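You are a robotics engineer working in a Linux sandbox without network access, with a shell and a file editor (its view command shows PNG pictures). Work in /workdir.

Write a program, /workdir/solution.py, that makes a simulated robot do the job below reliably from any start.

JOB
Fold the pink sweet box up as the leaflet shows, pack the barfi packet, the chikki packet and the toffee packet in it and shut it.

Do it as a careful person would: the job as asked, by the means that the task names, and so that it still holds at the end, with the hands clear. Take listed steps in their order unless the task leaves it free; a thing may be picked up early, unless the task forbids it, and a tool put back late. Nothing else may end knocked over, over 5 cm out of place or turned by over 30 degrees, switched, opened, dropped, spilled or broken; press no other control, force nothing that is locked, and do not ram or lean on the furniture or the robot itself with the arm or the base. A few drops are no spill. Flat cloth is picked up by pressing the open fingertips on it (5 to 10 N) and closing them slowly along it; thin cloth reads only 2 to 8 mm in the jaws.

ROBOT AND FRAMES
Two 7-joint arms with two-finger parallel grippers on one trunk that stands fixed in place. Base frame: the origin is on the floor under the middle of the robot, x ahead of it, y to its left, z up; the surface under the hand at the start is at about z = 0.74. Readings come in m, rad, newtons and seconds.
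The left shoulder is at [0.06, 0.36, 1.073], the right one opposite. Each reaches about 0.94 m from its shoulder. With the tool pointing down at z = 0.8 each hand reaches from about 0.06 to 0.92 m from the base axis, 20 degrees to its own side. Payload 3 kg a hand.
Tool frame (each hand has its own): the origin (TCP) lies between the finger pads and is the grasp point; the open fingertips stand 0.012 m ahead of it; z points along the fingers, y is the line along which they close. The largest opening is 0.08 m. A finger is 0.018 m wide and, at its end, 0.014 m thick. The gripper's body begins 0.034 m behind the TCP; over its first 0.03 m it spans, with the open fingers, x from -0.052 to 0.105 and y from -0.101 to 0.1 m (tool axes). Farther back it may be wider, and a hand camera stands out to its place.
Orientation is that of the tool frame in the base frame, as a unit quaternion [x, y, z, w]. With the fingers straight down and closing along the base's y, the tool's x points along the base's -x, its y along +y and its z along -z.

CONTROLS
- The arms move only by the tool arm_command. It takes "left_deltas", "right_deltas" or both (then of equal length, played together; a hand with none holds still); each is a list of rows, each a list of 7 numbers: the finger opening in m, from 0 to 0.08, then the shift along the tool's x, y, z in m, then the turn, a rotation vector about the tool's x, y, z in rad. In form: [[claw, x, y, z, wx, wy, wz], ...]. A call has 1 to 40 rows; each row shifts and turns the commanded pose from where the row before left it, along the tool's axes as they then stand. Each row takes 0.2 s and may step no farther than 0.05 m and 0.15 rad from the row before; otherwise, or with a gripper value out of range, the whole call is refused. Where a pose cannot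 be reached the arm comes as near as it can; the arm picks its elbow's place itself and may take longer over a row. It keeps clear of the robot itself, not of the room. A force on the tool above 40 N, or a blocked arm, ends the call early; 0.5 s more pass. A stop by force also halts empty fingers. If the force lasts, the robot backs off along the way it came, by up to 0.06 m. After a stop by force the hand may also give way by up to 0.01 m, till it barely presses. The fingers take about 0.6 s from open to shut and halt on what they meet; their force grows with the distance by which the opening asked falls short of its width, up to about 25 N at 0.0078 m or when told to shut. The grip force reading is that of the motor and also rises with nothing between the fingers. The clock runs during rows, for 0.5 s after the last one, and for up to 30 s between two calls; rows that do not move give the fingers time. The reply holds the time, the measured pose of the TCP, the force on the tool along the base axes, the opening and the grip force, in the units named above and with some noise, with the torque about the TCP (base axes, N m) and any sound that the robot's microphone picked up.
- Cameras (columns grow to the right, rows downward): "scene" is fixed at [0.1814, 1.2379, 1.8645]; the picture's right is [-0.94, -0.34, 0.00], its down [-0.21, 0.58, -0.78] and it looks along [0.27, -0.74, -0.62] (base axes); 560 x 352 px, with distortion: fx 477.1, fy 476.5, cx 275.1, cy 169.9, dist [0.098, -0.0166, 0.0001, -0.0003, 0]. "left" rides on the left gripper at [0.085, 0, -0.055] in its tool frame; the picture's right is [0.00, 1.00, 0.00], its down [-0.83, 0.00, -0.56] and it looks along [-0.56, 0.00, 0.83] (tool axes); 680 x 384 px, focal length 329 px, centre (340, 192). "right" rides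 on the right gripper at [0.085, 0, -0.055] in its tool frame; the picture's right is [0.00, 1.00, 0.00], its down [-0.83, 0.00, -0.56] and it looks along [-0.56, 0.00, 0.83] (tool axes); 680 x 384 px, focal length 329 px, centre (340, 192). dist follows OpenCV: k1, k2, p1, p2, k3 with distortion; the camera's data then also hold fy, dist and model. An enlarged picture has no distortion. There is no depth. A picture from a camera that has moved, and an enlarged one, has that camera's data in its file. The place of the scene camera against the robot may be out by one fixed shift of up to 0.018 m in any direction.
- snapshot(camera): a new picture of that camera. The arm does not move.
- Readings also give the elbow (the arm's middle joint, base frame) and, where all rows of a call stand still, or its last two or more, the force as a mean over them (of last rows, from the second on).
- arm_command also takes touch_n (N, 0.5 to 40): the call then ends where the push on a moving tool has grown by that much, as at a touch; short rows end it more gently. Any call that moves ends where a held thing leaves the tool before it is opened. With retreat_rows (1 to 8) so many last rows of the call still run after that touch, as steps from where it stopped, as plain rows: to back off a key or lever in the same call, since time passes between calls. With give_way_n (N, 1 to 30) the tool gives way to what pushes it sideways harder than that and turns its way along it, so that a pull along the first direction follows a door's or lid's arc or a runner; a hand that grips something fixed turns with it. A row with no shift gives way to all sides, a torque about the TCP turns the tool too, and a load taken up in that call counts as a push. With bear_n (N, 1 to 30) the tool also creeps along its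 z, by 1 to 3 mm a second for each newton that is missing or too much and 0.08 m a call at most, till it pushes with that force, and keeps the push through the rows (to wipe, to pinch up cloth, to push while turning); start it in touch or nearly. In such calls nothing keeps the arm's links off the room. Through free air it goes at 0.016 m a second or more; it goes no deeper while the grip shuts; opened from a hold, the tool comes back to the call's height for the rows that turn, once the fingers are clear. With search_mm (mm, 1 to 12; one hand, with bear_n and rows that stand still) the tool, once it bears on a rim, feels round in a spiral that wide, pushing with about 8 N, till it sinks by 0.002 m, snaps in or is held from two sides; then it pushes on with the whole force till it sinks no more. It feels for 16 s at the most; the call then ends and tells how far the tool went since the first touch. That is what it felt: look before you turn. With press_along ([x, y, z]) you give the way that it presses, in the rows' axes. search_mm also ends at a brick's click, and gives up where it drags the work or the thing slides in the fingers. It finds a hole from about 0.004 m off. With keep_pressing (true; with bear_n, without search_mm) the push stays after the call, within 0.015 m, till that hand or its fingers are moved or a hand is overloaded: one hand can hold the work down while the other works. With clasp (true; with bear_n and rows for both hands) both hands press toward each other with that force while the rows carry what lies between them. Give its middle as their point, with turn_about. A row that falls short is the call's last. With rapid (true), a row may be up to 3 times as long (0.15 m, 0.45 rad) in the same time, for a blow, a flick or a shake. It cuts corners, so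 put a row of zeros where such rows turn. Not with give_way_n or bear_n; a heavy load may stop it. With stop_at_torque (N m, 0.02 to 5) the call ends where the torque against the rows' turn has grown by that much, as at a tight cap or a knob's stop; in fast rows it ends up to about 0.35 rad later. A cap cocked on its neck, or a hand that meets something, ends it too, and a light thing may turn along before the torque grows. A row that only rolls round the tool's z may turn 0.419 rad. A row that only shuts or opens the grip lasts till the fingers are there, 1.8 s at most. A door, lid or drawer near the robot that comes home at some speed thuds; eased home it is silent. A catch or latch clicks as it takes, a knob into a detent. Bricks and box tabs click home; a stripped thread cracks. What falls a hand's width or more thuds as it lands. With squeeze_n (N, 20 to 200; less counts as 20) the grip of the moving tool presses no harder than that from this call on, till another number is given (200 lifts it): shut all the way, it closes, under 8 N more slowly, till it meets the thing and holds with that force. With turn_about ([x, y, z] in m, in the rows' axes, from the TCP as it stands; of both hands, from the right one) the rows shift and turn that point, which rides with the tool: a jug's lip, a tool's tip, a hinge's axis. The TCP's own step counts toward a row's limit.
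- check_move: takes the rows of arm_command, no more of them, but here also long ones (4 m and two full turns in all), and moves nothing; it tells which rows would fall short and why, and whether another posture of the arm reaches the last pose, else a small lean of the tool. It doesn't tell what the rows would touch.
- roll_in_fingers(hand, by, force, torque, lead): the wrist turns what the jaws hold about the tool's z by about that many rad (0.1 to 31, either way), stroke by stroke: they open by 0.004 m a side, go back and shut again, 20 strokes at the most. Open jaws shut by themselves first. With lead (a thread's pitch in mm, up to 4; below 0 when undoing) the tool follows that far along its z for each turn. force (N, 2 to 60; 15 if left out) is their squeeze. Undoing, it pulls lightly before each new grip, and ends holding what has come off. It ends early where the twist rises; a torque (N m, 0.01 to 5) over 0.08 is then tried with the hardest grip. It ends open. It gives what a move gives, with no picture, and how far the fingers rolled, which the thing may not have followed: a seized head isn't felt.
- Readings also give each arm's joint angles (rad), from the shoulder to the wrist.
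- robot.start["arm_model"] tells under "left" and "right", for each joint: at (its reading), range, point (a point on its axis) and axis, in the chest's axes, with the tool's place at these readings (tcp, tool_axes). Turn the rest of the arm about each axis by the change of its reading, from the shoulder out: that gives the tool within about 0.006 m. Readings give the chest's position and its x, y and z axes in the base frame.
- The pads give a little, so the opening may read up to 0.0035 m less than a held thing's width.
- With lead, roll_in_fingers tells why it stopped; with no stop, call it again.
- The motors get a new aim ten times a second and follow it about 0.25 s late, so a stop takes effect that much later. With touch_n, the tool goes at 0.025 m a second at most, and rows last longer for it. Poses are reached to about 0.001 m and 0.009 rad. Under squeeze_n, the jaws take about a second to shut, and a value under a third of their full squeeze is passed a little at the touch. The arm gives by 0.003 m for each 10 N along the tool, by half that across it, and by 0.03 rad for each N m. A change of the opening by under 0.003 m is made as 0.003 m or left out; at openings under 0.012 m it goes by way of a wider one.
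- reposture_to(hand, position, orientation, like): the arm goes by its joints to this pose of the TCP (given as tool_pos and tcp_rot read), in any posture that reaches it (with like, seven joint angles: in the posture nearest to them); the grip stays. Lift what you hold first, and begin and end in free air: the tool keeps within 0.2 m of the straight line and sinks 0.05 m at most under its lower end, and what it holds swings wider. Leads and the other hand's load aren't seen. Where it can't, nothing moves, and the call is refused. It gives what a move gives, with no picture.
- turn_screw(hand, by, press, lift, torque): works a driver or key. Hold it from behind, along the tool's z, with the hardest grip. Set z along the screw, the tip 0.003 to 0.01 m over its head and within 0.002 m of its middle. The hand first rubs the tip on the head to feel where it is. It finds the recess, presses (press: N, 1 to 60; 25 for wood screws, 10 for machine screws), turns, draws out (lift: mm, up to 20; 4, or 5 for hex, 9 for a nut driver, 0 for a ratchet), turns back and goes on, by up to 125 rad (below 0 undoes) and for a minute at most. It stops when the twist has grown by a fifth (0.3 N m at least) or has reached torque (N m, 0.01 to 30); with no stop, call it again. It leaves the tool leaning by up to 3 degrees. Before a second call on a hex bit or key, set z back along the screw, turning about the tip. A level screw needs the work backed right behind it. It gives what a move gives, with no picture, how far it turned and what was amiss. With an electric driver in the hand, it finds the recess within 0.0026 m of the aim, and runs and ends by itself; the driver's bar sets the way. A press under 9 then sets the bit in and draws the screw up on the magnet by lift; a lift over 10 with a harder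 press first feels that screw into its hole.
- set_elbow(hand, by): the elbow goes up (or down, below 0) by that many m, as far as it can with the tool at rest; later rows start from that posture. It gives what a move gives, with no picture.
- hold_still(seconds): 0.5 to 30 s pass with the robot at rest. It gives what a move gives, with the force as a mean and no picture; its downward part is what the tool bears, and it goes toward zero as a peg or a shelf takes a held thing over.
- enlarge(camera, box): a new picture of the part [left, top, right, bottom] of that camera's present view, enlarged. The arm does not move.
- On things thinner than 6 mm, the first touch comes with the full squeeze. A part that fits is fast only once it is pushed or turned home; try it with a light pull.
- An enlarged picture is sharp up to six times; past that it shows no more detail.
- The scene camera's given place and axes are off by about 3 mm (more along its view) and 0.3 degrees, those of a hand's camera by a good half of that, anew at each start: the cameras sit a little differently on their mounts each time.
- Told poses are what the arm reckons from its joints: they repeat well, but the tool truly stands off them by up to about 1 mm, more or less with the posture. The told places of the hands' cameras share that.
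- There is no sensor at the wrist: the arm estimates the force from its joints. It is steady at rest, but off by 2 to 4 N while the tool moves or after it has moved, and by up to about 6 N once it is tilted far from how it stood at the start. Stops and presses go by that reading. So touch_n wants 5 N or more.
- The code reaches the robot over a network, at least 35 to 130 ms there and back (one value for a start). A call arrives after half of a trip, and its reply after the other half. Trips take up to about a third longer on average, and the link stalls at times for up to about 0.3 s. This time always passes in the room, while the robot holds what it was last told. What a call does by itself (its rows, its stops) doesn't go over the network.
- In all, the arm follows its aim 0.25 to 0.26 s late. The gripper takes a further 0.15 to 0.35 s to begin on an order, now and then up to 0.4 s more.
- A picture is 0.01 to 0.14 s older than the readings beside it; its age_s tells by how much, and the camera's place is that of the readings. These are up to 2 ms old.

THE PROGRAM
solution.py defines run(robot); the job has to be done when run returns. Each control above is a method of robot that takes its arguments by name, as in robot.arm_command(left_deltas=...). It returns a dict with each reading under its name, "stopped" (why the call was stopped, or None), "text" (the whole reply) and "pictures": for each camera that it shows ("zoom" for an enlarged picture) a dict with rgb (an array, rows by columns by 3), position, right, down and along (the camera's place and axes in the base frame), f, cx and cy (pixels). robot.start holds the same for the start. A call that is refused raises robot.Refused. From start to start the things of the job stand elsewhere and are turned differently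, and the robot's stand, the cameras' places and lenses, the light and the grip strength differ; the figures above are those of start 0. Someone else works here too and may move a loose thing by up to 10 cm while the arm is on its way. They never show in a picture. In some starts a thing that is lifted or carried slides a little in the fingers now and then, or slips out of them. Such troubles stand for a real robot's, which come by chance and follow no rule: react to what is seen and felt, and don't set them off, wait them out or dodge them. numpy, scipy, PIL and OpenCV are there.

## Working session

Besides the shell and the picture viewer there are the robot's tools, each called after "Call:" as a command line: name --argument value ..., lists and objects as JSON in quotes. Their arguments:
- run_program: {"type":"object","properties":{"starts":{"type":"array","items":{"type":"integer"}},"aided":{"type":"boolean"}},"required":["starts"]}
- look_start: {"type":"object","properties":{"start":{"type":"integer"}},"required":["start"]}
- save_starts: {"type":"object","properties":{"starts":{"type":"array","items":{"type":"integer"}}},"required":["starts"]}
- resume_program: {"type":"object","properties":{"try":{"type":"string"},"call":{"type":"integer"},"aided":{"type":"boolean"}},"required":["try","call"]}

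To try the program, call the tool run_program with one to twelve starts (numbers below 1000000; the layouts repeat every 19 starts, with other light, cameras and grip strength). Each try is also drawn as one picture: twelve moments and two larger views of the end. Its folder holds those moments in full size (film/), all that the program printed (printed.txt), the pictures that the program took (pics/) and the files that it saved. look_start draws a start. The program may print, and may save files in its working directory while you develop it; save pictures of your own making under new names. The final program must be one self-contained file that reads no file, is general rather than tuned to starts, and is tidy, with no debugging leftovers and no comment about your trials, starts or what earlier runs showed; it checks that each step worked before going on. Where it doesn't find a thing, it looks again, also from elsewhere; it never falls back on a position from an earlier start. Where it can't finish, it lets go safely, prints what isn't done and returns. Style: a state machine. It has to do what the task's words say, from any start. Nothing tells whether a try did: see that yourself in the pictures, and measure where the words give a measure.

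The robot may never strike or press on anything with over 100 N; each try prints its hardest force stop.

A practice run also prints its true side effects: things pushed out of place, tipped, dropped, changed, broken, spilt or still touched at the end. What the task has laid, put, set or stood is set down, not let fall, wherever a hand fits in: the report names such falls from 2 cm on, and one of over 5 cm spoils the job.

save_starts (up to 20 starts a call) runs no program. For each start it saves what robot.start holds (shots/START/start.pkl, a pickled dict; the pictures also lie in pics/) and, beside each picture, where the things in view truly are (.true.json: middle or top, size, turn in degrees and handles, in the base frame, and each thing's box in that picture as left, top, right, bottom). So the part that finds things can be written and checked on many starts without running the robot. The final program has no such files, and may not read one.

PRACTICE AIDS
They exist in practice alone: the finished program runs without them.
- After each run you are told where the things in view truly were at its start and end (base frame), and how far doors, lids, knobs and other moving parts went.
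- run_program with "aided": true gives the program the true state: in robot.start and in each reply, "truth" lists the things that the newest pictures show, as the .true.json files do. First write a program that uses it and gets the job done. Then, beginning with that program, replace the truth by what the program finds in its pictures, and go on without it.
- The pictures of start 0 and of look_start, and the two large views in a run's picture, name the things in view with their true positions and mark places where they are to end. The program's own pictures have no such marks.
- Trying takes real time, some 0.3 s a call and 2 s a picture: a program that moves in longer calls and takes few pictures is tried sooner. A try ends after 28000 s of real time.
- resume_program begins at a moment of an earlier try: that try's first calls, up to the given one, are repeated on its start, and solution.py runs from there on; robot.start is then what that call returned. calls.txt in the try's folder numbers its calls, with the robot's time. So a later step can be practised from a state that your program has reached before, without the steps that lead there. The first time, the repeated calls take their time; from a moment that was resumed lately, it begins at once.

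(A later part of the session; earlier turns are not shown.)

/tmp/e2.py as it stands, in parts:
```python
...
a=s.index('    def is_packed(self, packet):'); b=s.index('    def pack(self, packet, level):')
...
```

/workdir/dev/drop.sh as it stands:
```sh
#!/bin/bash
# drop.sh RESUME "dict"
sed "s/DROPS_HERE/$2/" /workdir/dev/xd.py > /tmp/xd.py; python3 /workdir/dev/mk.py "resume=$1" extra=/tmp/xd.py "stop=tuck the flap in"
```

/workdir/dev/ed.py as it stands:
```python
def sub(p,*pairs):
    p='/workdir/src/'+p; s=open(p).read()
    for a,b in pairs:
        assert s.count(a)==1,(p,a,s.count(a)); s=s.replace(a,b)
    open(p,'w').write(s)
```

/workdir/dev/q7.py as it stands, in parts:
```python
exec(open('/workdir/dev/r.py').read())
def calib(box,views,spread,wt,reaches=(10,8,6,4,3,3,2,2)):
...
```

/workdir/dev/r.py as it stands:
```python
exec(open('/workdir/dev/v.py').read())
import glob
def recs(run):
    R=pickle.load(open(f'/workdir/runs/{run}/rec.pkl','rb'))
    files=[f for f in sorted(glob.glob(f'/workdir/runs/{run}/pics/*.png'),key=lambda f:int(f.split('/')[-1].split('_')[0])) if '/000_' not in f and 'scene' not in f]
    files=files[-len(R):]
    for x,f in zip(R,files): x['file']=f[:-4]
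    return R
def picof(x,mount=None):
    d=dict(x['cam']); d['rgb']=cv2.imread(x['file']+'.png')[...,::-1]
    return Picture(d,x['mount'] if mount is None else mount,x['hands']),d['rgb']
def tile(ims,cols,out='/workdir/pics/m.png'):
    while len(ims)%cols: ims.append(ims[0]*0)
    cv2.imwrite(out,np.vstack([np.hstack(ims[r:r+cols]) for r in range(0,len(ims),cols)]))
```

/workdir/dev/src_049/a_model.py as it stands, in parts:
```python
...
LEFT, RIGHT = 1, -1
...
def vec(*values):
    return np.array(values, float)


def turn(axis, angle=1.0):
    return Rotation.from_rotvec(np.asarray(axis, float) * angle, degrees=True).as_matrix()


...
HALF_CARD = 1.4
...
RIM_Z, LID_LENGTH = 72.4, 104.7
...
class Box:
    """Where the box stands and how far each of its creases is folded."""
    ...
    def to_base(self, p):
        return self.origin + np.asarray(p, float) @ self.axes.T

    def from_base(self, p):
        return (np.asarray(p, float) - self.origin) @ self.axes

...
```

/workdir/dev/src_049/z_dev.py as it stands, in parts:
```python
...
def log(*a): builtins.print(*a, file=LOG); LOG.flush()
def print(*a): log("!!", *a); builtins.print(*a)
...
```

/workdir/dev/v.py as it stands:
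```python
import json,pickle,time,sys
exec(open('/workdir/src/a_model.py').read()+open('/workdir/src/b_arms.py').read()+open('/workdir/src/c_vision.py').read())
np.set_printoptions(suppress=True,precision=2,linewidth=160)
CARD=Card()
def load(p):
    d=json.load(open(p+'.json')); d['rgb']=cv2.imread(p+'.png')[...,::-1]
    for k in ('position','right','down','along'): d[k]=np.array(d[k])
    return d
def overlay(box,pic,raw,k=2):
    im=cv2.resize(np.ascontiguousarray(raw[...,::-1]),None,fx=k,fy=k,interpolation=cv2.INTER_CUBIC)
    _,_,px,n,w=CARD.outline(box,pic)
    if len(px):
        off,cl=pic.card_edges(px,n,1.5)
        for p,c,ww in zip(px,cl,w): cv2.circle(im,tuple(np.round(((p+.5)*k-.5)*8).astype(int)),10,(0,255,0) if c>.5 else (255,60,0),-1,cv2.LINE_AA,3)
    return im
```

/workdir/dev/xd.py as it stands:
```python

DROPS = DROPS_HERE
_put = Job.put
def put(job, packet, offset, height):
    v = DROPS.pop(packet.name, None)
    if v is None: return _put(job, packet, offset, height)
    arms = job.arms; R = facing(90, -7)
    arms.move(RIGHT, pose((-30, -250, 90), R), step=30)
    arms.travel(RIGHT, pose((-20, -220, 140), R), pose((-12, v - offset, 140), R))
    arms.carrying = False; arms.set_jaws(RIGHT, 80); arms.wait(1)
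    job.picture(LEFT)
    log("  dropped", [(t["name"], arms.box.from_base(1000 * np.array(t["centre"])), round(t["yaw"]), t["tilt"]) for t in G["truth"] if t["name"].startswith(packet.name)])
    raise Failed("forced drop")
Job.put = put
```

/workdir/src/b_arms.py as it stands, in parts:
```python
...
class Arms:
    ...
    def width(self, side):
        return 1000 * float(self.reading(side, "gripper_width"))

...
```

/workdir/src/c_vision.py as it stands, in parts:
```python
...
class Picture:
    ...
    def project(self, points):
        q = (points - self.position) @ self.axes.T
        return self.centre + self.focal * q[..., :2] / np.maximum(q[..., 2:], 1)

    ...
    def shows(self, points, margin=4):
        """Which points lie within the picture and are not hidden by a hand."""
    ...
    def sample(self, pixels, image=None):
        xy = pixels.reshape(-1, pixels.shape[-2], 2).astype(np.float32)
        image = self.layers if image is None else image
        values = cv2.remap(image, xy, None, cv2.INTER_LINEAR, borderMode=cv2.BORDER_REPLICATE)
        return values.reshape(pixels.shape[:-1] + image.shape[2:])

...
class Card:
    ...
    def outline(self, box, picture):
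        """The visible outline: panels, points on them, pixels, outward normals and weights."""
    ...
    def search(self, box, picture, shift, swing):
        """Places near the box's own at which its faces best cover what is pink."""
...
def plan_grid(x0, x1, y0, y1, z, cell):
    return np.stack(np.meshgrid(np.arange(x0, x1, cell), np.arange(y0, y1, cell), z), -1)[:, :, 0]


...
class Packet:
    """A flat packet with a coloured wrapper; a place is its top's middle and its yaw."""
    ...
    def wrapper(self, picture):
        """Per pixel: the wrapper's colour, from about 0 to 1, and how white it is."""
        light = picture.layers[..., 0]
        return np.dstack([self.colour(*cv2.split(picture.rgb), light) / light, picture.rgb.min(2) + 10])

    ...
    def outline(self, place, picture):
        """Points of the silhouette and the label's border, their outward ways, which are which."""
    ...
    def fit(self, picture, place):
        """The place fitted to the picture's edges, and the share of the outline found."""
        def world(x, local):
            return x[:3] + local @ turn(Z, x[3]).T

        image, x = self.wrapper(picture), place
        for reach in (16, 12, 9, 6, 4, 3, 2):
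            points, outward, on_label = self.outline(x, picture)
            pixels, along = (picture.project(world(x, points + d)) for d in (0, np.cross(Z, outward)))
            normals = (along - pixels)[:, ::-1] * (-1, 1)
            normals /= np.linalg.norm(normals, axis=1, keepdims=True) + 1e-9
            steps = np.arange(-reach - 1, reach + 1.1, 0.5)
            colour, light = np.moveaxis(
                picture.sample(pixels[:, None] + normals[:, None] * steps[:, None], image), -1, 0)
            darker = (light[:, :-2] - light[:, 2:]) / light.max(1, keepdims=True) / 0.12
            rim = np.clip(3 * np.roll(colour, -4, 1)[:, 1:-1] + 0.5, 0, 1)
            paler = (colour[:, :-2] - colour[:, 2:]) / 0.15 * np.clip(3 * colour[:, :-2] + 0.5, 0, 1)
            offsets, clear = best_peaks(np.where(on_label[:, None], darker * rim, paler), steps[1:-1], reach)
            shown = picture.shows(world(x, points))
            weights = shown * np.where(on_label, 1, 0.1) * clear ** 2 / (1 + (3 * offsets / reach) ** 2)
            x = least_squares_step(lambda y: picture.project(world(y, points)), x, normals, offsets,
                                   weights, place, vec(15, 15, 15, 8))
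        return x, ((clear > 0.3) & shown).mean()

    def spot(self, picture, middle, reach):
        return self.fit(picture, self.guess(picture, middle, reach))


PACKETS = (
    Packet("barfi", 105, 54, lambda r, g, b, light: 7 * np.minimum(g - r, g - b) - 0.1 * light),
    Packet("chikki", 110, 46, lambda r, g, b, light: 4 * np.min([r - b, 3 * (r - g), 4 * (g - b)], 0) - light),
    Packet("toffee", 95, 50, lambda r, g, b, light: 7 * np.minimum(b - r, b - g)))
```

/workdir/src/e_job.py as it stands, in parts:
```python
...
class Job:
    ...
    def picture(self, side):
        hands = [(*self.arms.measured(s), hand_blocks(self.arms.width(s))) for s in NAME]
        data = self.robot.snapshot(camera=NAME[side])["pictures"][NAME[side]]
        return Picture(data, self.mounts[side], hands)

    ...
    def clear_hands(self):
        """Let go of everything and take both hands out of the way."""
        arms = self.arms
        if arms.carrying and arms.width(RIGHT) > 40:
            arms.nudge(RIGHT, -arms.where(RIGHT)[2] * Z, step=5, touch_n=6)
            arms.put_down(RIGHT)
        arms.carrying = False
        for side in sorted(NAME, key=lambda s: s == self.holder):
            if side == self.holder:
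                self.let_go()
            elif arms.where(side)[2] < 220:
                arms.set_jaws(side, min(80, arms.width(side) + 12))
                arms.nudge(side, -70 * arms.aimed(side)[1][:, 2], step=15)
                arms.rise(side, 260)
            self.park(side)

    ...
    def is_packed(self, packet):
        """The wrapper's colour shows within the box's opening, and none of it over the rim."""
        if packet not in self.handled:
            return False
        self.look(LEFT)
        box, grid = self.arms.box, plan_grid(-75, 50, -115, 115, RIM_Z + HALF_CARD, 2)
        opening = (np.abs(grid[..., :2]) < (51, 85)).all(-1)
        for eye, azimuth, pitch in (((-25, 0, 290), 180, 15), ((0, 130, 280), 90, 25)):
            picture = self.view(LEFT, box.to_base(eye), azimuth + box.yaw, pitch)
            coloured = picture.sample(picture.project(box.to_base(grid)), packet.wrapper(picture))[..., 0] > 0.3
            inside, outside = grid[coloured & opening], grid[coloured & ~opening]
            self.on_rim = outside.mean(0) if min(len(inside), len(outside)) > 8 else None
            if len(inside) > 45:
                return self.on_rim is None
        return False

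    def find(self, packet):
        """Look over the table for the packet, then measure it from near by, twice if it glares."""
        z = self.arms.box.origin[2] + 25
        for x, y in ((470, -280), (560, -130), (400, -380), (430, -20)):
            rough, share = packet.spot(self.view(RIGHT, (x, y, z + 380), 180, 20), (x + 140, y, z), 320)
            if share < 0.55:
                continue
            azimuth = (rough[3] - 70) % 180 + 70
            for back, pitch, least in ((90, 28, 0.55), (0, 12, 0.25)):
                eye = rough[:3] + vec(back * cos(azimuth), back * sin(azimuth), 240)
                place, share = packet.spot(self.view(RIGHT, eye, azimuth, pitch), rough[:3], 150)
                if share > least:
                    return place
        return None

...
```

```bash
cd /workdir; sed -n '/== pack the chikki/,$p' runs/054_start29/moves.txt | grep -E "^#(55[0-9]|56[0-9]|57[0-6]) " | sed -E 's/ (B|F|L|T|l[a-z]+|r[a-z]+)=[-0-9.]+//g; s/le\[.*re\[/re[/; s/ +/ /g' | cut -c1-170; cat > /tmp/v1.py <<'P'
exec(open('/workdir/dev/r.py').read())
R=recs('054_start29')
ims=[]
for x in R:
    if 550<x['call']<=572:
        p,rgb=picof(x); ims.append(cv2.putText(rgb[...,::-1].copy(),str(x['call']),(5,20),0,0.6,(0,0,255),2))
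tile(ims,2)
P
python3 /tmp/v1.py
```

```text
#550 870.4 r[ 44.1 -446.5 85.9] F[-0.3 -0.4 -3.2] g45.0 true[-1. -0.4] -0.3 | re[ 257.1 -360.1 1334. ] [ -6. 23. 13. 127. -10. 31. 53.]
#551 872.7 r[ -29.7 -249.4 89. ] F[ 0.2 -0.9 -3.7] g45.0 true[-0.8 -0.2] 0.0 | re[ 201.1 -236.9 1341. ] [ 48. 21. -16. 133. 5. 21. 118.]
#552 875.0 r[ -11.5 -112.6 139.4] F[ 1. -0.4 -2.1] g45.0 true[-0.7 -0.3] -0.1 | re[ 165. -159.1 1307.9] [ 75. 31. -35. 112. 21. 38. 119.]
#553 876.9 r[ -11.7 -111.7 139.4] F[ 1.2 -0.2 -1.8] g80.0 ? | re[ 164.9 -158. 1307.1] [ 75. 31. -35. 112. 21. 38. 119.]
#556 879.5 l[ 8.1 201.2 231. ] F[-0.4 1.6 -0.3] g79.8 ? | re[ 164.9 -158. 1307.1] [ 75. 31. -35. 112. 21. 38. 119.]
#557 880.2 r[ -11.7 -111.7 139.4] F[ 1.1 -0.6 -1.1] g80.0 ? | re[ 165.4 -157.9 1307.9] [ 75. 31. -35. 112. 21. 38. 119.]
#558 881.8 r[ -20.5 -112. 208.8] F[ 0. -0.2 -1.9] g80.0 ? | re[ 134. -174.1 1330.9] [ 86. 27. -48. 112. 20. 46. 119.]
#559 882.9 r[ -20.8 -111.9 259.1] F[ 1.5 -0.1 -1.4] g80.0 ? | re[ 119.2 -182.9 1341.1] [ 93. 25. -56. 109. 20. 53. 119.]
#560 886.2 r[ -22. -171.2 319.9] F[-1.8 -0.1 -1.8] g80.0 ? | re[ 140.1 -257.8 1373. ] [ 78. 10. -44. 109. 8. 64. 31.]
#561 889.3 r[ 10.3 -198.9 230.3] F[-0.6 -2. -1.1] g80.0 ? | re[ 167.9 -246.9 1360. ] [ 64. 15. -35. 117. 23. 48. -75.]
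#562 890.1 l[ 8.5 201. 230.6] F[-1. 1.6 -0.7] g79.8 ? | re[ 167.9 -246.9 1360. ] [ 64. 15. -35. 117. 23. 48. -75.]
#564 893.5 l[ 31.7 0.9 198.1] F[-0.3 1.2 0.2] g79.8 ? | re[ 167.9 -246.9 1360. ] [ 64. 15. -35. 117. 23. 48. -75.]
#566 896.7 l[ -1. 58.1 201. ] F[-0.2 1.5 -0.3] g79.8 ? | re[ 167.9 -246.9 1360. ] [ 64. 15. -35. 117. 23. 48. -75.]
#568 898.5 l[ 7.4 261.1 231.3] F[-2.3 -0.8 0.1] g79.8 ? | re[ 167.1 -246.8 1359.8] [ 64. 15. -35. 117. 23. 48. -75.]
#569 901.7 r[ -19.6 -445.8 320.5] F[-0.1 1.1 -1.7] g80.0 ? | re[ 130.9 -362.9 1392. ] [ 57. -3. -47. 119. -0. 77. 10.]
#571 903.8 r[ 69.5 -295.2 319.1] F[-0.2 -0.6 -2.7] g80.0 ? | re[ 214.8 -232. 1330. ] [ 56. 26. -44. 88. 21. 87. 9.]
#573 906.3 r[ -57.6 -495.7 317.6] F[ 1.1 0.7 -1.1] g80.0 touch ? | re[ 96. -424.1 1390.9] [ 58. -16. -51. 127. -10. 77. 13.]
#574 907.2 r[ -59.5 -496.6 317. ] F[ 2.1 0.1 -1. ] g80.0 touch ? | re[ 95. -424. 1391.] [ 58. -16. -51. 127. -11. 77. 13.]
#575 908.3 l[ 8.1 200. 231.1] F[-1.5 1.4 0.8] g79.8 ? | re[ 95.9 -423.9 1391. ] [ 58. -16. -51. 127. -11. 77. 13.]
#576 912.2 r[ 11.7 -201.9 232.6] F[-0.5 0.4 -1.9] g80.0 ? | re[ 163.1 -241.1 1358.9] [ 69. 16. -40. 117. 26. 48. -76.]
```

View /workdir/pics/m.png

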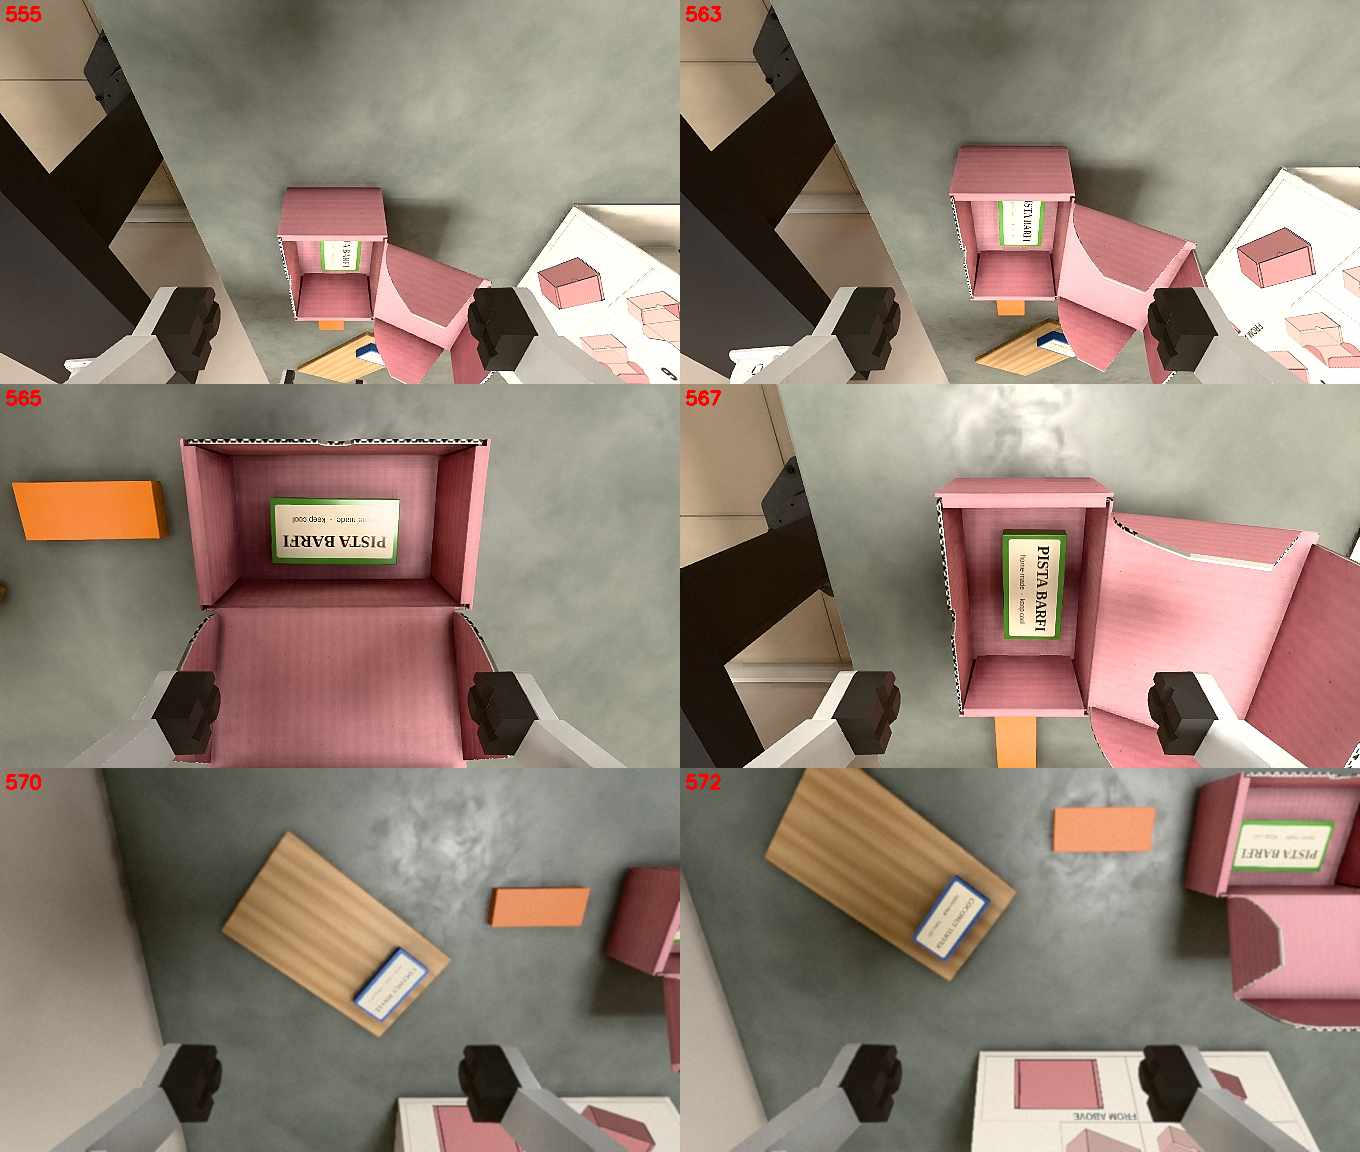

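```bash
cd /workdir && python3 - <<'P'
import re,glob,collections
for run in sorted(glob.glob('runs/049_*'))+sorted(glob.glob('runs/046_*')):
    step='';best=collections.defaultdict(lambda:(0,))
    for l in open(run+'/moves.txt'):
        if l.startswith('=='): step=l[3:].strip(); continue
        m=re.search(r're\[(.*?)\]',l)
        if m:
            e=[float(x) for x in m[1].split()]
            if e[1]<best[step][0]: best[step]=(e[1],round(e[0]),round(e[2]),l.split()[0])
    top=sorted(best.items(),key=lambda kv:kv[1][0])[:3]
    print(run[5:],' | '.join(f"{k[:22]} {v}" for k,v in top), sum('leant' in l for l in open(run+'/log.txt')))
P
```

```text
049_start19 find the blank (-359.0, 101, 1397, '#1') | pack the toffee packet (-355.1, 130, 1392, '#477') | pack the chikki packet (-352.8, 130, 1392, '#451') 16
049_start20 pack the toffee packet (-453.0, 373, 1092, '#563') | pack the chikki packet (-357.1, 131, 1392, '#475') | find the blank (-355.0, 45, 1399, '#1') 11
049_start23 calibrate the cameras (-405.1, 14, 1393, '#4') | pack the barfi packet (-383.2, 333, 1250, '#421') | pack the chikki packet (-359.0, 129, 1392, '#440') 0
049_start25 pack the barfi packet (-391.1, 362, 1194, '#411') | pack the toffee packet (-359.0, 130, 1392, '#457') | pack the chikki packet (-357.2, 130, 1392, '#431') 0
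049_start27 pack the barfi packet (-421.9, 262, 1322, '#440') | fold the right wing (-383.0, 295, 1298, '#347') | calibrate the cameras (-368.9, 107, 1396, '#4') 0
049_start29 pack the barfi packet (-404.1, 298, 1292, '#440') | fold the right wing (-370.9, 278, 1316, '#366') | pack the toffee packet (-359.7, 130, 1392, '#485') 0
049_start30 calibrate the cameras (-386.0, 25, 1397, '#4') | pack the barfi packet (-377.1, 279, 1315, '#418') | pack the toffee packet (-358.0, 130, 1392, '#468') 0
049_start31 pack the barfi packet (-394.1, 275, 1317, '#418') | fold the right wing (-381.9, 283, 1310, '#350') | calibrate the cameras (-377.2, 27, 1397, '#4') 0
049_start33 fold the front wall (-420.0, 319, 1263, '#33') | lift the front wall (-419.9, 319, 1263, '#29') | raise the back wall (-419.2, 316, 1267, '#52') 0
049_start34 calibrate the cameras (-367.9, 55, 1399, '#4') | find the blank (-359.0, 91, 1398, '#1') | fold the right wing (-328.0, 276, 1316, '#369') 0
049_start35 pack the chikki packet (-383.0, 119, 1393, '#454') | calibrate the cameras (-381.0, 37, 1398, '#4') | pack the toffee packet (-360.0, 129, 1392, '#488') 0
049_start36 find the blank (-359.8, 58, 1400, '#1') | fold the right wing (-358.9, 284, 1311, '#518') | pack the toffee packet (-354.9, 129, 1392, '#634') 0
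046_start13 pack the barfi packet (-425.0, 280, 1305, '#418') | calibrate the cameras (-400.9, 14, 1394, '#4') | pack the toffee packet (-358.9, 130, 1392, '#463') 0
046_start2 find the blank (-350.0, 61, 1399, '#1') | calibrate the cameras (-347.9, 116, 1395, '#4') | pack the barfi packet (-347.0, 130, 1392, '#443') 0
046_start3 find the blank (-359.0, 92, 1398, '#1') | pack the toffee packet (-358.0, 130, 1392, '#493') | pack the chikki packet (-357.0, 129, 1392, '#467') 0
046_start5 pack the barfi packet (-397.8, 254, 1333, '#424') | calibrate the cameras (-382.0, 38, 1398, '#4') | fold the right wing (-381.2, 282, 1312, '#350') 0
046_start7 pack the chikki packet (-386.9, 112, 1394, '#460') | pack the barfi packet (-368.1, 305, 1288, '#424') | pack the toffee packet (-362.1, 128, 1392, '#519') 0
046_start9 find the blank (-345.8, 134, 1391, '#1') | calibrate the cameras (-341.1, 102, 1396, '#4') | fold the back wall (-320.9, 98, 1395, '#83') 0
```

View /workdir/runs/054_start29/film/00_0s.png

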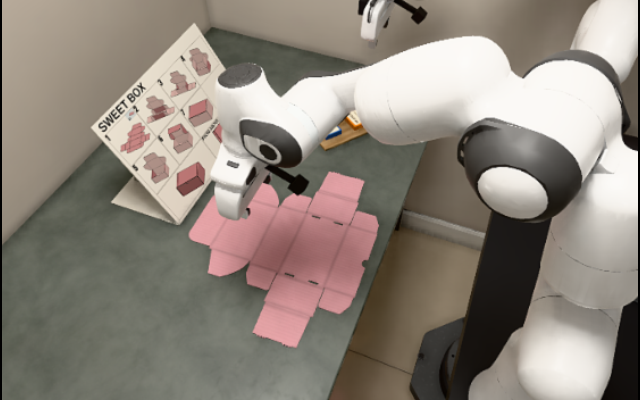

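```bash
cd /workdir && cat > /tmp/e5.py <<'P'
exec(open('/workdir/dev/ed.py').read())
sub('c_vision.py',
('''        image, x = self.wrapper(picture), place
''','''        image, x = self.wrapper(picture), place
        face = picture.project(world(x, plan_grid(-35, 36, -14, 15, 0, 7)))
        label_up = np.median(picture.sample(face, image)[..., 0]) < 0.2
'''),
('''            points, outward, on_label = self.outline(x, picture)
''','''            points, outward, on_label = (a[::1 if label_up else 2] for a in self.outline(x, picture))
'''))
sub('e_job.py',
('((470, -280), (560, -130), (400, -380), (430, -20))','((470, -240), (560, -130), (570, -260), (430, -20))'),
('arms.width(RIGHT) > 40','arms.width(RIGHT) > 8'))
P
grep -c label_up src/c_vision.py || python3 /tmp/e5.py; cat > /tmp/v2.py <<'P'
exec(open('/workdir/dev/r.py').read())
R=recs('054_start29')
for x in R:
    if x['call'] in (570,572,585,587,565,567):
        p,rgb=picof(x); P=PACKETS[1]
        pl,sh=P.spot(p,(560,-60,765),200)
        face = p.project(pl[:3]+plan_grid(-35, 36, -14, 15, 0, 7)@turn(Z,pl[3]).T)
        print(x['call'],pl,round(sh,2),np.median(p.sample(face,P.wrapper(p))[...,0]), np.median(p.sample(face,p.rgb).reshape(-1,3),0))
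P
python3 /tmp/v2.py
```

```text
0
565 [548.84 -32.86 757.54  90.47] 1.0 0.5916276 [244.47 135.35  58.12]
567 [546.27   1.34 767.23  90.  ] 0.08 -0.021673668 [254.17 180.13 112.93]
570 [546.19 -45.09 762.12  89.89] 0.45 0.029760642 [231.13 147.81 100.05]
572 [ 645.48 -217.38  763.95  142.4 ] 0.24 -0.7139285 [207.62 193.4  164.14]
585 [547.   -44.75 762.61  89.61] 0.43 0.03347582 [236.3  150.97 102.26]
587 [ 645.31 -217.2   763.86  142.4 ] 0.23 -0.70913285 [197.15 183.18 154.48]
```

```bash
cd /workdir && cat > /tmp/v3.py <<'P'
exec(open('/workdir/dev/r.py').read())
def m1(c): r,g,b=c.T; L=r+g+b+30; return (4*np.min([r-b,3*(r-g),4*(g-b)],0)-L)/L
def m2(c): r,g,b=c.T; L=r+g+b+30; return 14*np.minimum(r-2*g+b,g-b-0.3*(r-g))/L
def hue(c): r,g,b=c.T; return (g-b)/np.maximum(r-b,1)
for run in [d[5:] for d in sorted(glob.glob('runs/049_*'))+sorted(glob.glob('runs/046_*'))]:
    W=[];C=[];Lb=[]
    for x in recs(run):
        T={t['name']:t for t in x['truth']}
        if x['side']!=-1 or x['call']<380 or 'sweets board' not in T or 'chikki packet' not in T: continue
        b=T['sweets board']; c=T['chikki packet']
        if c['centre'][2]>0.76 or c['centre'][1]>0: continue
        p,rgb=picof(x)
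        if p.position[2]<950: continue
        g=1000*np.array(b['centre'])+plan_grid(-70,70,-125,125,5,4).reshape(-1,3)@turn(Z,b['yaw']).T
        ok=p.shows(g)
        for n,t in T.items():
            if 'packet' in n: ok&=(np.abs((g-1000*np.array(t['centre']))@turn(Z,t['yaw']))[:,:2]>(70,40)).any(1)
        if ok.sum(): W.append(p.sample(p.project(g[ok]),p.rgb))
        g=1000*np.array(c['centre'])+np.array([(a,s*21,8) for a in range(-45,46,5) for s in (1,-1)])@turn(Z,c['yaw']).T
        ok=p.shows(g)
        if ok.sum(): C.append(p.sample(p.project(g[ok]),p.rgb))
    if not W or not C: continue
    W=np.vstack(W);C=np.vstack(C)
    print(run,'wood m1',np.percentile(m1(W),(50,90)),'m2',np.percentile(m2(W),(50,90)),'hue',np.percentile(hue(W),(10,50)),'| rim m1',np.percentile(m1(C),(25,50,75)),'m2',np.percentile(m2(C),(25,50,75)))
P
python3 /tmp/v3.py
```

```text
049_start19 wood m1 [-0.51 -0.4 ] m2 [0.04 0.14] hue [0.45 0.49] | rim m1 [0.06 0.3  0.47] m2 [0.32 0.45 0.5 ]
049_start20 wood m1 [-0.31 -0.04] m2 [0.04 0.12] hue [0.47 0.49] | rim m1 [0.6  0.73 1.06] m2 [0.21 0.31 0.5 ]
049_start23 wood m1 [-0.05  0.16] m2 [-0.37 -0.2 ] hue [0.54 0.56] | rim m1 [0.18 0.49 0.8 ] m2 [0.05 0.25 0.37]
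049_start25 wood m1 [-0.12  0.19] m2 [-0.18 -0.06] hue [0.51 0.53] | rim m1 [0.17 0.31 0.56] m2 [0.17 0.48 0.56]
049_start27 wood m1 [-0.23 -0.14] m2 [-0.02  0.05] hue [0.49 0.5 ] | rim m1 [0.05 0.29 0.49] m2 [0.35 0.47 0.63]
049_start29 wood m1 [-0.29 -0.19] m2 [-0.18 -0.09] hue [0.52 0.54] | rim m1 [-0.21  0.04  0.39] m2 [0.43 0.5  0.65]
049_start30 wood m1 [-0.31 -0.23] m2 [-0.28 -0.19] hue [0.54 0.56] | rim m1 [-0.25 -0.08  0.23] m2 [0.03 0.26 0.41]
049_start31 wood m1 [-0.34 -0.25] m2 [-0.16 -0.07] hue [0.52 0.53] | rim m1 [0.12 0.26 0.43] m2 [0.28 0.35 0.46]
049_start33 wood m1 [-0.31 -0.19] m2 [-0.17 -0.05] hue [0.51 0.53] | rim m1 [-0.14  0.12  0.29] m2 [0.28 0.36 0.48]
049_start35 wood m1 [-0.26 -0.04] m2 [-0.01  0.08] hue [0.48 0.5 ] | rim m1 [0.08 0.17 0.47] m2 [0.46 0.65 0.74]
049_start36 wood m1 [-0.43 -0.25] m2 [0.   0.09] hue [0.48 0.5 ] | rim m1 [0.13 0.59 0.93] m2 [-0.01  0.12  0.32]
046_start13 wood m1 [-0.1  0.2] m2 [-0.17 -0.04] hue [0.51 0.53] | rim m1 [0.23 0.72 0.77] m2 [0.3  0.37 0.49]
046_start2 wood m1 [-0.3  0.2] m2 [-0.37 -0.23] hue [0.56 0.58] | rim m1 [0.82 0.85 0.92] m2 [-0.16 -0.09 -0.  ]
046_start3 wood m1 [-0.44 -0.21] m2 [0.12 0.2 ] hue [0.44 0.47] | rim m1 [0.35 0.6  0.81] m2 [0.11 0.33 0.47]
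046_start5 wood m1 [-0.22 -0.11] m2 [-0.18 -0.08] hue [0.52 0.53] | rim m1 [0.08 0.54 0.76] m2 [0.12 0.27 0.44]
046_start7 wood m1 [-0.29 -0.  ] m2 [-0.17 -0.03] hue [0.51 0.53] | rim m1 [0.06 0.31 0.58] m2 [0.09 0.34 0.52]
```

```bash
cd /workdir && cat dev/t3.py | head -30; cat > /tmp/e6.py <<'P'
exec(open('/workdir/dev/ed.py').read())
s=open('/workdir/src/c_vision.py').read()
a=s.index('PACKETS = (')
s=s[:a]+'''def green(r, g, b, light):
    return 7 * np.minimum(g - r, g - b) / light - 0.1


def orange(r, g, b, light):
    """Deeper in colour than wood, or, where it shines, of a hue between wood and pink."""
    deep = 4 * np.min([r - b, 3 * (r - g), 4 * (g - b)], 0) - light
    return np.maximum(deep, 14 * np.minimum(r - 2 * g + b, g - b - 0.3 * (r - g))) / light


def blue(r, g, b, light):
    return 7 * np.minimum(b - r, b - g) / light


PACKETS = Packet("barfi", 105, 54, green), Packet("chikki", 110, 46, orange), Packet("toffee", 95, 50, blue)
'''
s=s.replace('''        light = picture.layers[..., 0]
        return np.dstack([self.colour(*cv2.split(picture.rgb), light) / light, picture.rgb.min(2) + 10])''','''        return np.dstack([self.colour(*cv2.split(picture.rgb), picture.layers[..., 0]), picture.rgb.min(2) + 10])''')
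s=s.replace("[..., 0]) < 0.2\n","[..., 0]) < 0.15\n")
open('/workdir/src/c_vision.py','w').write(s)
P
python3 /tmp/e6.py; python3 /tmp/v2.py; cat > dev/t6.py <<'P'
exec(open('/workdir/dev/r.py').read())
import re
from multiprocessing import Pool
def one(run):
    log=open(f'runs/{run}/log.txt').read(); out=[]
    fits={int(m[1]):(m[2],float(m[3])) for m in re.finditer(r'fit#(\d+) (\w+) (\S+)',log)}
    for x in recs(run):
        if x['call'] not in fits: continue
        name,old=fits[x['call']]; P=[p for p in PACKETS if p.name==name][0]
        t=[t for t in x['truth'] if t['name'].startswith(name)]
        if not t: continue
        c=1000*np.array(t[0]['centre'])+(0,0,8); p,_=picof(x); h=p.position[2]-c[2]
        if h>330: pl,sh=P.spot(p,(p.position[0]+140,p.position[1],765),320)
        elif h>200: pl,sh=P.spot(p,c+(4,4,0),150)
        else: pl,sh=P.fit(p,vec(*(c+(1,1,-3)),t[0]['yaw']))
        out.append((run,x['call'],name,round(h),old,round(sh,2),(pl[:3]-c).round(1),round((pl[3]-t[0]['yaw']+90)%180-90,1)))
    return out
with Pool(2) as pool: res=sum(pool.map(one,[d[5:] for d in sorted(glob.glob('runs/049_*')+glob.glob('runs/046_*')+glob.glob('runs/05[0-3]_*'))]),[])
n=0
for r in res:
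    if (r[5]<0.75 or np.abs(r[6][:2]).max()>5 or abs(r[7])>2) and n<40: print(*r); n+=1
for name in ('barfi','chikki','toffee'): print(name,len([r for r in res if r[2]==name]),np.percentile([r[5] for r in res if r[2]==name and r[4]>.55],(0,10,50)),np.percentile([r[4] for r in res if r[2]==name and r[4]>.55],(0,10,50)))
P
time python3 dev/t6.py
```

```text
import sys; sys.path[:0]=['dev','.']
from r import *
import re
for run in sorted(d.split('/')[-1] for d in glob.glob('runs/04[16]_*')):
    L=open(f'runs/{run}/log.txt').read()
    R={x['call']:x for x in recs(run)}
    for c,name,sh in re.findall(r'look#\d+l[^\n]*\n  fit#(\d+) (\w+) ([\d.]+)',L):
        x=R[int(c)]; pic=picof(x)[0]; box=Box(*x['box'])
        grid=plan_grid(-75,50,-115,115,RIM_Z+HALF_CARD,2)
        inside=(np.abs(grid[...,:2])<(51,85)).all(-1)
        s=''
        for p in PACKETS:
            v=pic.sample(pic.project(box.to_base(grid)),p.wrapper(pic))[...,0]
            s+=f" | {p.name[:3]} "+' '.join(f"{4*((v>t)&inside).sum()}/{4*((v>t)&~inside).sum()}" for t in (0.1,0.3,0.5))
        print(run,c,name[:3],sh,s)
565 [548.83 -32.41 758.09  90.52] 1.0 0.9530413 [244.49 135.36  58.11]
567 [551.64 -43.71 773.38  90.05] 0.15 0.25042206 [254.61 169.08  86.06]
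570 [550.68 -40.11 760.26  90.53] 1.0 0.6343035 [231.12 147.52  99.54]
572 [551.32 -36.46 759.59  89.1 ] 1.0 0.45933753 [244.9  162.9  120.08]
585 [551.57 -39.21 760.24  90.7 ] 1.0 0.63715714 [236.3  150.32 101.53]
587 [551.94 -36.46 760.92  89.86] 1.0 0.45094132 [232.77 154.41 113.79]
046_start2 412 barfi 123 0.01 0.74 [ 1.3 -1.8 -4.4] -0.0
046_start2 421 barfi 238 0.01 0.12 [ 0.  69.9  0.1] 0.1
046_start2 440 barfi 240 0.0 0.08 [-0.2 70.5  1.6] 0.2
046_start2 459 barfi 239 0.0 0.11 [ 1.8 70.6  1.5] -0.3
046_start7 465 chikki 262 0.21 0.0 [-146. -146.    0.] 33.0
046_start7 473 chikki 236 0.61 0.69 [ 0.9 -0.4 -4.7] 0.2
046_start7 516 toffee 271 0.0 0.0 [-146. -146.    0.] -9.0
046_start7 538 toffee 272 0.0 0.0 [-146. -146.    0.] -10.0
049_start35 441 chikki 103 1.0 0.08 [ 3.8 -0.3 -8.5] -0.2
049_start36 583 barfi 381 0.62 0.62 [ 2.2 -1.4 -0.5] -3.4
051_start27 495 chikki 384 0.39 0.81 [-0.1 -6.1  8.6] -1.3
051_start27 497 chikki 384 0.21 0.22 [ 28.2 -48.1  11.8] 89.4
051_start27 531 chikki 385 0.92 0.92 [ -2.5 -10.4   8.3] 0.3
051_start27 535 chikki 385 0.41 0.84 [-0.6 -6.3  9. ] -1.4
051_start27 537 chikki 385 0.21 0.23 [ 27.6 -49.   13.3] -89.4
051_start27 566 chikki 385 0.92 0.92 [ -2.1 -10.    7.7] 0.3
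051_start27 568 chikki 242 0.28 0.67 [-1.1  0.2  3.5] 0.1
051_start27 570 chikki 384 0.41 0.81 [-0.5 -6.4  9.3] -1.3
051_start27 572 chikki 385 0.28 0.23 [ 28.1 -48.1  11.8] 89.9
051_start27 601 chikki 386 0.92 0.92 [ -3.1 -12.   10.9] 0.3
051_start27 603 chikki 244 0.28 0.69 [0.2 0.2 3.6] -1.8
051_start27 605 chikki 384 0.4 0.82 [-0.5 -6.4  9.2] -1.4
051_start27 607 chikki 386 0.2 0.22 [ 28.  -47.5  12.5] -88.8
051_start27 637 chikki 385 0.92 0.92 [-1.3 -9.9  8.1] 0.1
051_start27 641 chikki 384 0.4 0.4 [ 103.9 -309.9   -3.7] -83.7
051_start27 643 chikki 385 0.28 0.22 [ 27.6 -47.6  12.3] -89.2
051_start27 676 chikki 385 0.92 0.92 [ -2.6 -10.9   9.3] 0.1
051_start27 678 chikki 243 0.3 0.72 [-1.3  0.4  3.2] 0.6
051_start27 680 chikki 384 0.4 0.41 [ 102.8 -309.6   -3.9] -83.7
051_start27 682 chikki 385 0.2 0.29 [ 27.6 -45.4  13.5] 90.0
052_start19 486 toffee 106 0.12 0.69 [-0.2  1.  -2.1] -0.5
barfi 64 [0.62 0.81 0.94] [0.62 0.81 0.94]
chikki 102 [0.08 0.9  0.99] [0.61 0.73 0.94]
toffee 67 [0.95 0.99 1.  ] [0.95 0.99 1.  ]
real	0m36.566s
user	0m58.469s
sys	0m0.727s
```

```bash
cd /workdir && cat > dev/t7.py <<'P'
exec(open('/workdir/dev/r.py').read())
for run in [d[5:] for d in sorted(sum((glob.glob('runs/'+a) for a in sys.argv[1:]),[]))]:
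    s=run; n=0
    for x in recs(run):
        box=Box(*x['box']); e=box.from_base(1000*np.array(x['cam']['position']))
        if x['call']<380 or n>3 or not (np.abs(e-(-25,0,290)).max()<25 or np.abs(e-(0,130,280)).max()<15): continue
        pic=picof(x)[0]; n+=1
        grid=plan_grid(-75,50,-115,115,RIM_Z+HALF_CARD,2); inside=(np.abs(grid[...,:2])<(51,85)).all(-1)
        s+=' |'
        for p in PACKETS:
            v=pic.sample(pic.project(box.to_base(grid)),p.wrapper(pic))[...,0]>0.3
            s+=f" {(v&inside).sum()}/{(v&~inside).sum()}"
    print(s)
P
python3 dev/t7.py '049_*' '046_*' '05[0-4]_*'
```

```text
046_start13 | 149/0 18/0 0/0 | 0/0 236/3 0/0 | 0/0 30/1 205/0
046_start2 | 0/0 0/1 0/0 | 0/0 0/0 0/0 | 0/0 0/0 0/0
046_start3 | 142/0 0/0 0/0 | 28/0 218/0 0/0 | 0/0 40/0 237/0
046_start5 | 142/0 5/0 0/0 | 7/0 215/0 0/0 | 3/0 20/0 229/0
046_start7 | 134/0 0/0 0/0 | 157/0 1/0 0/0 | 8/0 201/0 0/0 | 9/0 212/0 0/0
046_start9
049_start19 | 141/0 1/0 0/0 | 0/0 158/0 0/0
049_start20 | 142/0 8/0 0/0 | 5/0 181/1 0/0 | 21/0 195/0 0/41
049_start23 | 148/0 7/0 0/0 | 8/0 196/0 0/0 | 0/0 42/0 184/0
049_start25 | 145/0 10/1 0/0 | 21/0 188/0 0/0 | 0/0 37/0 220/0
049_start27 | 0/0 0/0 0/0 | 148/0 10/0 0/0 | 139/0 13/45 0/0 | 122/0 11/44 0/0
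049_start29 | 141/0 4/0 0/0 | 0/0 206/0 0/0 | 0/0 23/0 212/0
049_start30 | 153/0 2/0 0/0 | 14/0 174/0 0/0 | 12/0 30/0 191/0
049_start31 | 140/0 0/0 0/0 | 130/0 0/0 0/0 | 7/0 189/0 0/0 | 1/0 28/0 194/0
049_start33 | 129/0 8/7 0/0 | 0/0 200/0 0/0 | 0/0 32/0 177/0
049_start34
049_start35 | 135/0 4/0 0/0 | 154/0 26/0 0/0 | 33/0 213/1 0/0 | 0/0 43/0 166/0
049_start36 | 156/0 7/0 0/0 | 30/0 193/0 0/0 | 0/0 39/0 199/0
050_start20 | 0/0 39/8 190/0
051_start27 | 151/0 5/48 0/0 | 150/0 6/0 0/0 | 138/0 17/0 0/0 | 136/0 11/0 0/0
052_start19 | 0/0 177/0 0/0 | 0/0 37/0 186/0
053_start27 | 6/0 183/0 0/0 | 1/0 33/0 166/0
054_start29 | 0/49 0/0 0/0 | 0/44 0/0 0/0 | 0/0 0/0 0/0 | 0/144 0/0 0/0
```

```bash
cd /workdir && cat > /tmp/e7.py <<'P'
exec(open('/workdir/dev/ed.py').read())
sub('e_job.py',
('''            inside, outside = grid[coloured & opening], grid[coloured & ~opening]
            self.on_rim = outside.mean(0) if min(len(inside), len(outside)) > 8 else None
            if len(inside) > 45:
                return self.on_rim is None
        return False
''','''            if (coloured & opening).sum() > 70:
                outside = grid[coloured & ~opening]
                self.on_rim = outside.mean(0) if len(outside) > 15 else None
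                return self.on_rim is None
        self.on_rim = None
        return False
'''))
P
python3 /tmp/e7.py; dev/drop.sh 049_start29:barfi "dict(barfi=-100, chikki=-112, toffee=-88)"
```

```text
049_start29 call 425 pack the barfi packet
```

Call:
resume_program --try "049_start29" --call 425 --aided true

```text
start 29: the program ran to its end; ended at 1102 s after 273 calls; force stops 0; side effects: gb toffee was dropped, not set down; toffee packet was let fall 6 cm into its place; picture: runs/055_start29/film.png
truly, at the start (base frame, m): pink sweet box middle [0.525, 0.171, 0.741], turned -88.0 degrees; barfi packet middle [0.546, -0.349, 0.758], turned -38.0 degrees; pink sweet box inside top [0.529, 0.172, 0.743], turned -88.0 degrees; chikki packet middle [0.598, -0.281, 0.758], turned -38.0 degrees; toffee packet middle [0.65, -0.214, 0.758], turned -38.0 degrees; pink sweet box left back ear middle [0.609, 0.288, 0.741], turned to 0.0 degrees (shut 90.0, open 0.0); pink sweet box back wall middle [0.614, 0.175, 0.741], turned to -0.0 degrees (shut 90.0, open 0.0); pink sweet box left lid wing middle [0.698, 0.286, 0.741], turned to 0.0 degrees (shut 90.0, open 0.0); pink sweet box left outer wall middle [0.52, 0.3, 0.741], turned to -0.0 degrees (shut 90.0, open 0.0); pink sweet box lid middle [0.702, 0.178, 0.741], turned to -0.0 degrees (shut 90.0, open 0.0); sweets board middle [0.598, -0.281, 0.745], turned -38.0 degrees; pink sweet box left wall top middle [0.519, 0.339, 0.741], turned to 0.0 degrees (shut 90.0, open 0.0); pink sweet box left inner wall middle [0.517, 0.377, 0.741], turned to 0.0 degrees (shut 90.0, open 0.0); pink sweet box tuck flap middle [0.786, 0.18, 0.741], turned to -0.0 degrees (shut 90.0, open 0.0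); pink sweet box left front ear middle [0.433, 0.282, 0.741], turned to -0.0 degrees (shut 90.0, open 0.0); pink sweet box right back ear middle [0.617, 0.061, 0.741], turned to 0.0 degrees (shut 90.0, open 0.0)
truly, at the end (base frame, m): pink sweet box middle [0.555, 0.163, 0.741], turned -91.0 degrees; barfi packet middle [0.563, 0.162, 0.751], turned -91.0 degrees; pink sweet box inside top [0.559, 0.163, 0.743], turned -91.0 degrees; chikki packet middle [0.561, 0.165, 0.767], turned 90.0 degrees; toffee packet middle [0.545, 0.126, 0.783], turned -91.0 degrees; pink sweet box right lid wing middle [0.643, 0.08, 0.86], turned to 90.1 degrees (shut 90.0, open 0.0); pink sweet box left lid wing middle [0.645, 0.244, 0.86], turned to 89.7 degrees (shut 90.0, open 0.0); pink sweet box left wall top middle [0.556, 0.253, 0.813], turned to 89.2 degrees (shut 90.0, open 0.0); pink sweet box right wall top middle [0.554, 0.072, 0.813], turned to 89.2 degrees (shut 90.0, open 0.0); pink sweet box left outer wall middle [0.556, 0.256, 0.777], turned to 89.6 degrees (shut 90.0, open 0.0); pink sweet box right outer wall middle [0.554, 0.069, 0.777], turned to 89.6 degrees (shut 90.0, open 0.0); pink sweet box left inner wall middle [0.556, 0.249, 0.778], turned to 90.2 degrees (shut 90.0, open 0.0); pink sweet box right inner wall middle [0.554, 0.076, 0.778], turned to 90.3 degrees (shut 90.0, open 0.0); pink sweet box left back ear middle [0.587, 0.252, 0.776], turned to 89.5 degrees (shut 90.0, open 0.0); pink sweet box left front ear middle [0.526, 0.253, 0.776], turned to 89.5 degrees (shut 90.0, open 0.0); pink sweet box tuck flap middle [0.699, 0.161, 0.892], turned to 70.1 degrees (shut 90.0, open 0.0)
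truly, parts that move: pink sweet box left back ear turns from 90 (shut) to 0 (open) degrees: 0 at the start, 0 to 89.5 on the way, 89.5 at the end; pink sweet box back wall turns from 90 (shut) to 0 (open) degrees: -0 at the start, -0 to 89.5 on the way, 89.5 at the end; pink sweet box left lid wing turns from 90 (shut) to 0 (open) degrees: 0 at the start, 0 to 90 on the way, 89.7 at the end; pink sweet box left outer wall turns from 90 (shut) to 0 (open) degrees: -0 at the start, -0 to 89.6 on the way, 89.6 at the end; pink sweet box lid turns from 90 (shut) to 0 (open) degrees: -0 at the start, -65.8 to -0 on the way, -62.2 at the end; pink sweet box left wall top turns from 90 (shut) to 0 (open) degrees: 0 at the start, 0 to 89.3 on the way, 89.2 at the end; pink sweet box left inner wall turns from 90 (shut) to 0 (open) degrees: 0 at the start, 0 to 90.2 on the way, 90.2 at the end; pink sweet box tuck flap turns from 90 (shut) to 0 (open) degrees: -0 at the start, -0 to 70.1 on the way, 70.1 at the end
pack the barfi packet: forced drop
pack the barfi packet: the barfi packet does not lie in the open
pack the chikki packet: forced drop
pack the chikki packet: the chikki packet does not lie in the open
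pack the toffee packet: forced drop
The box is packed and shut.
```

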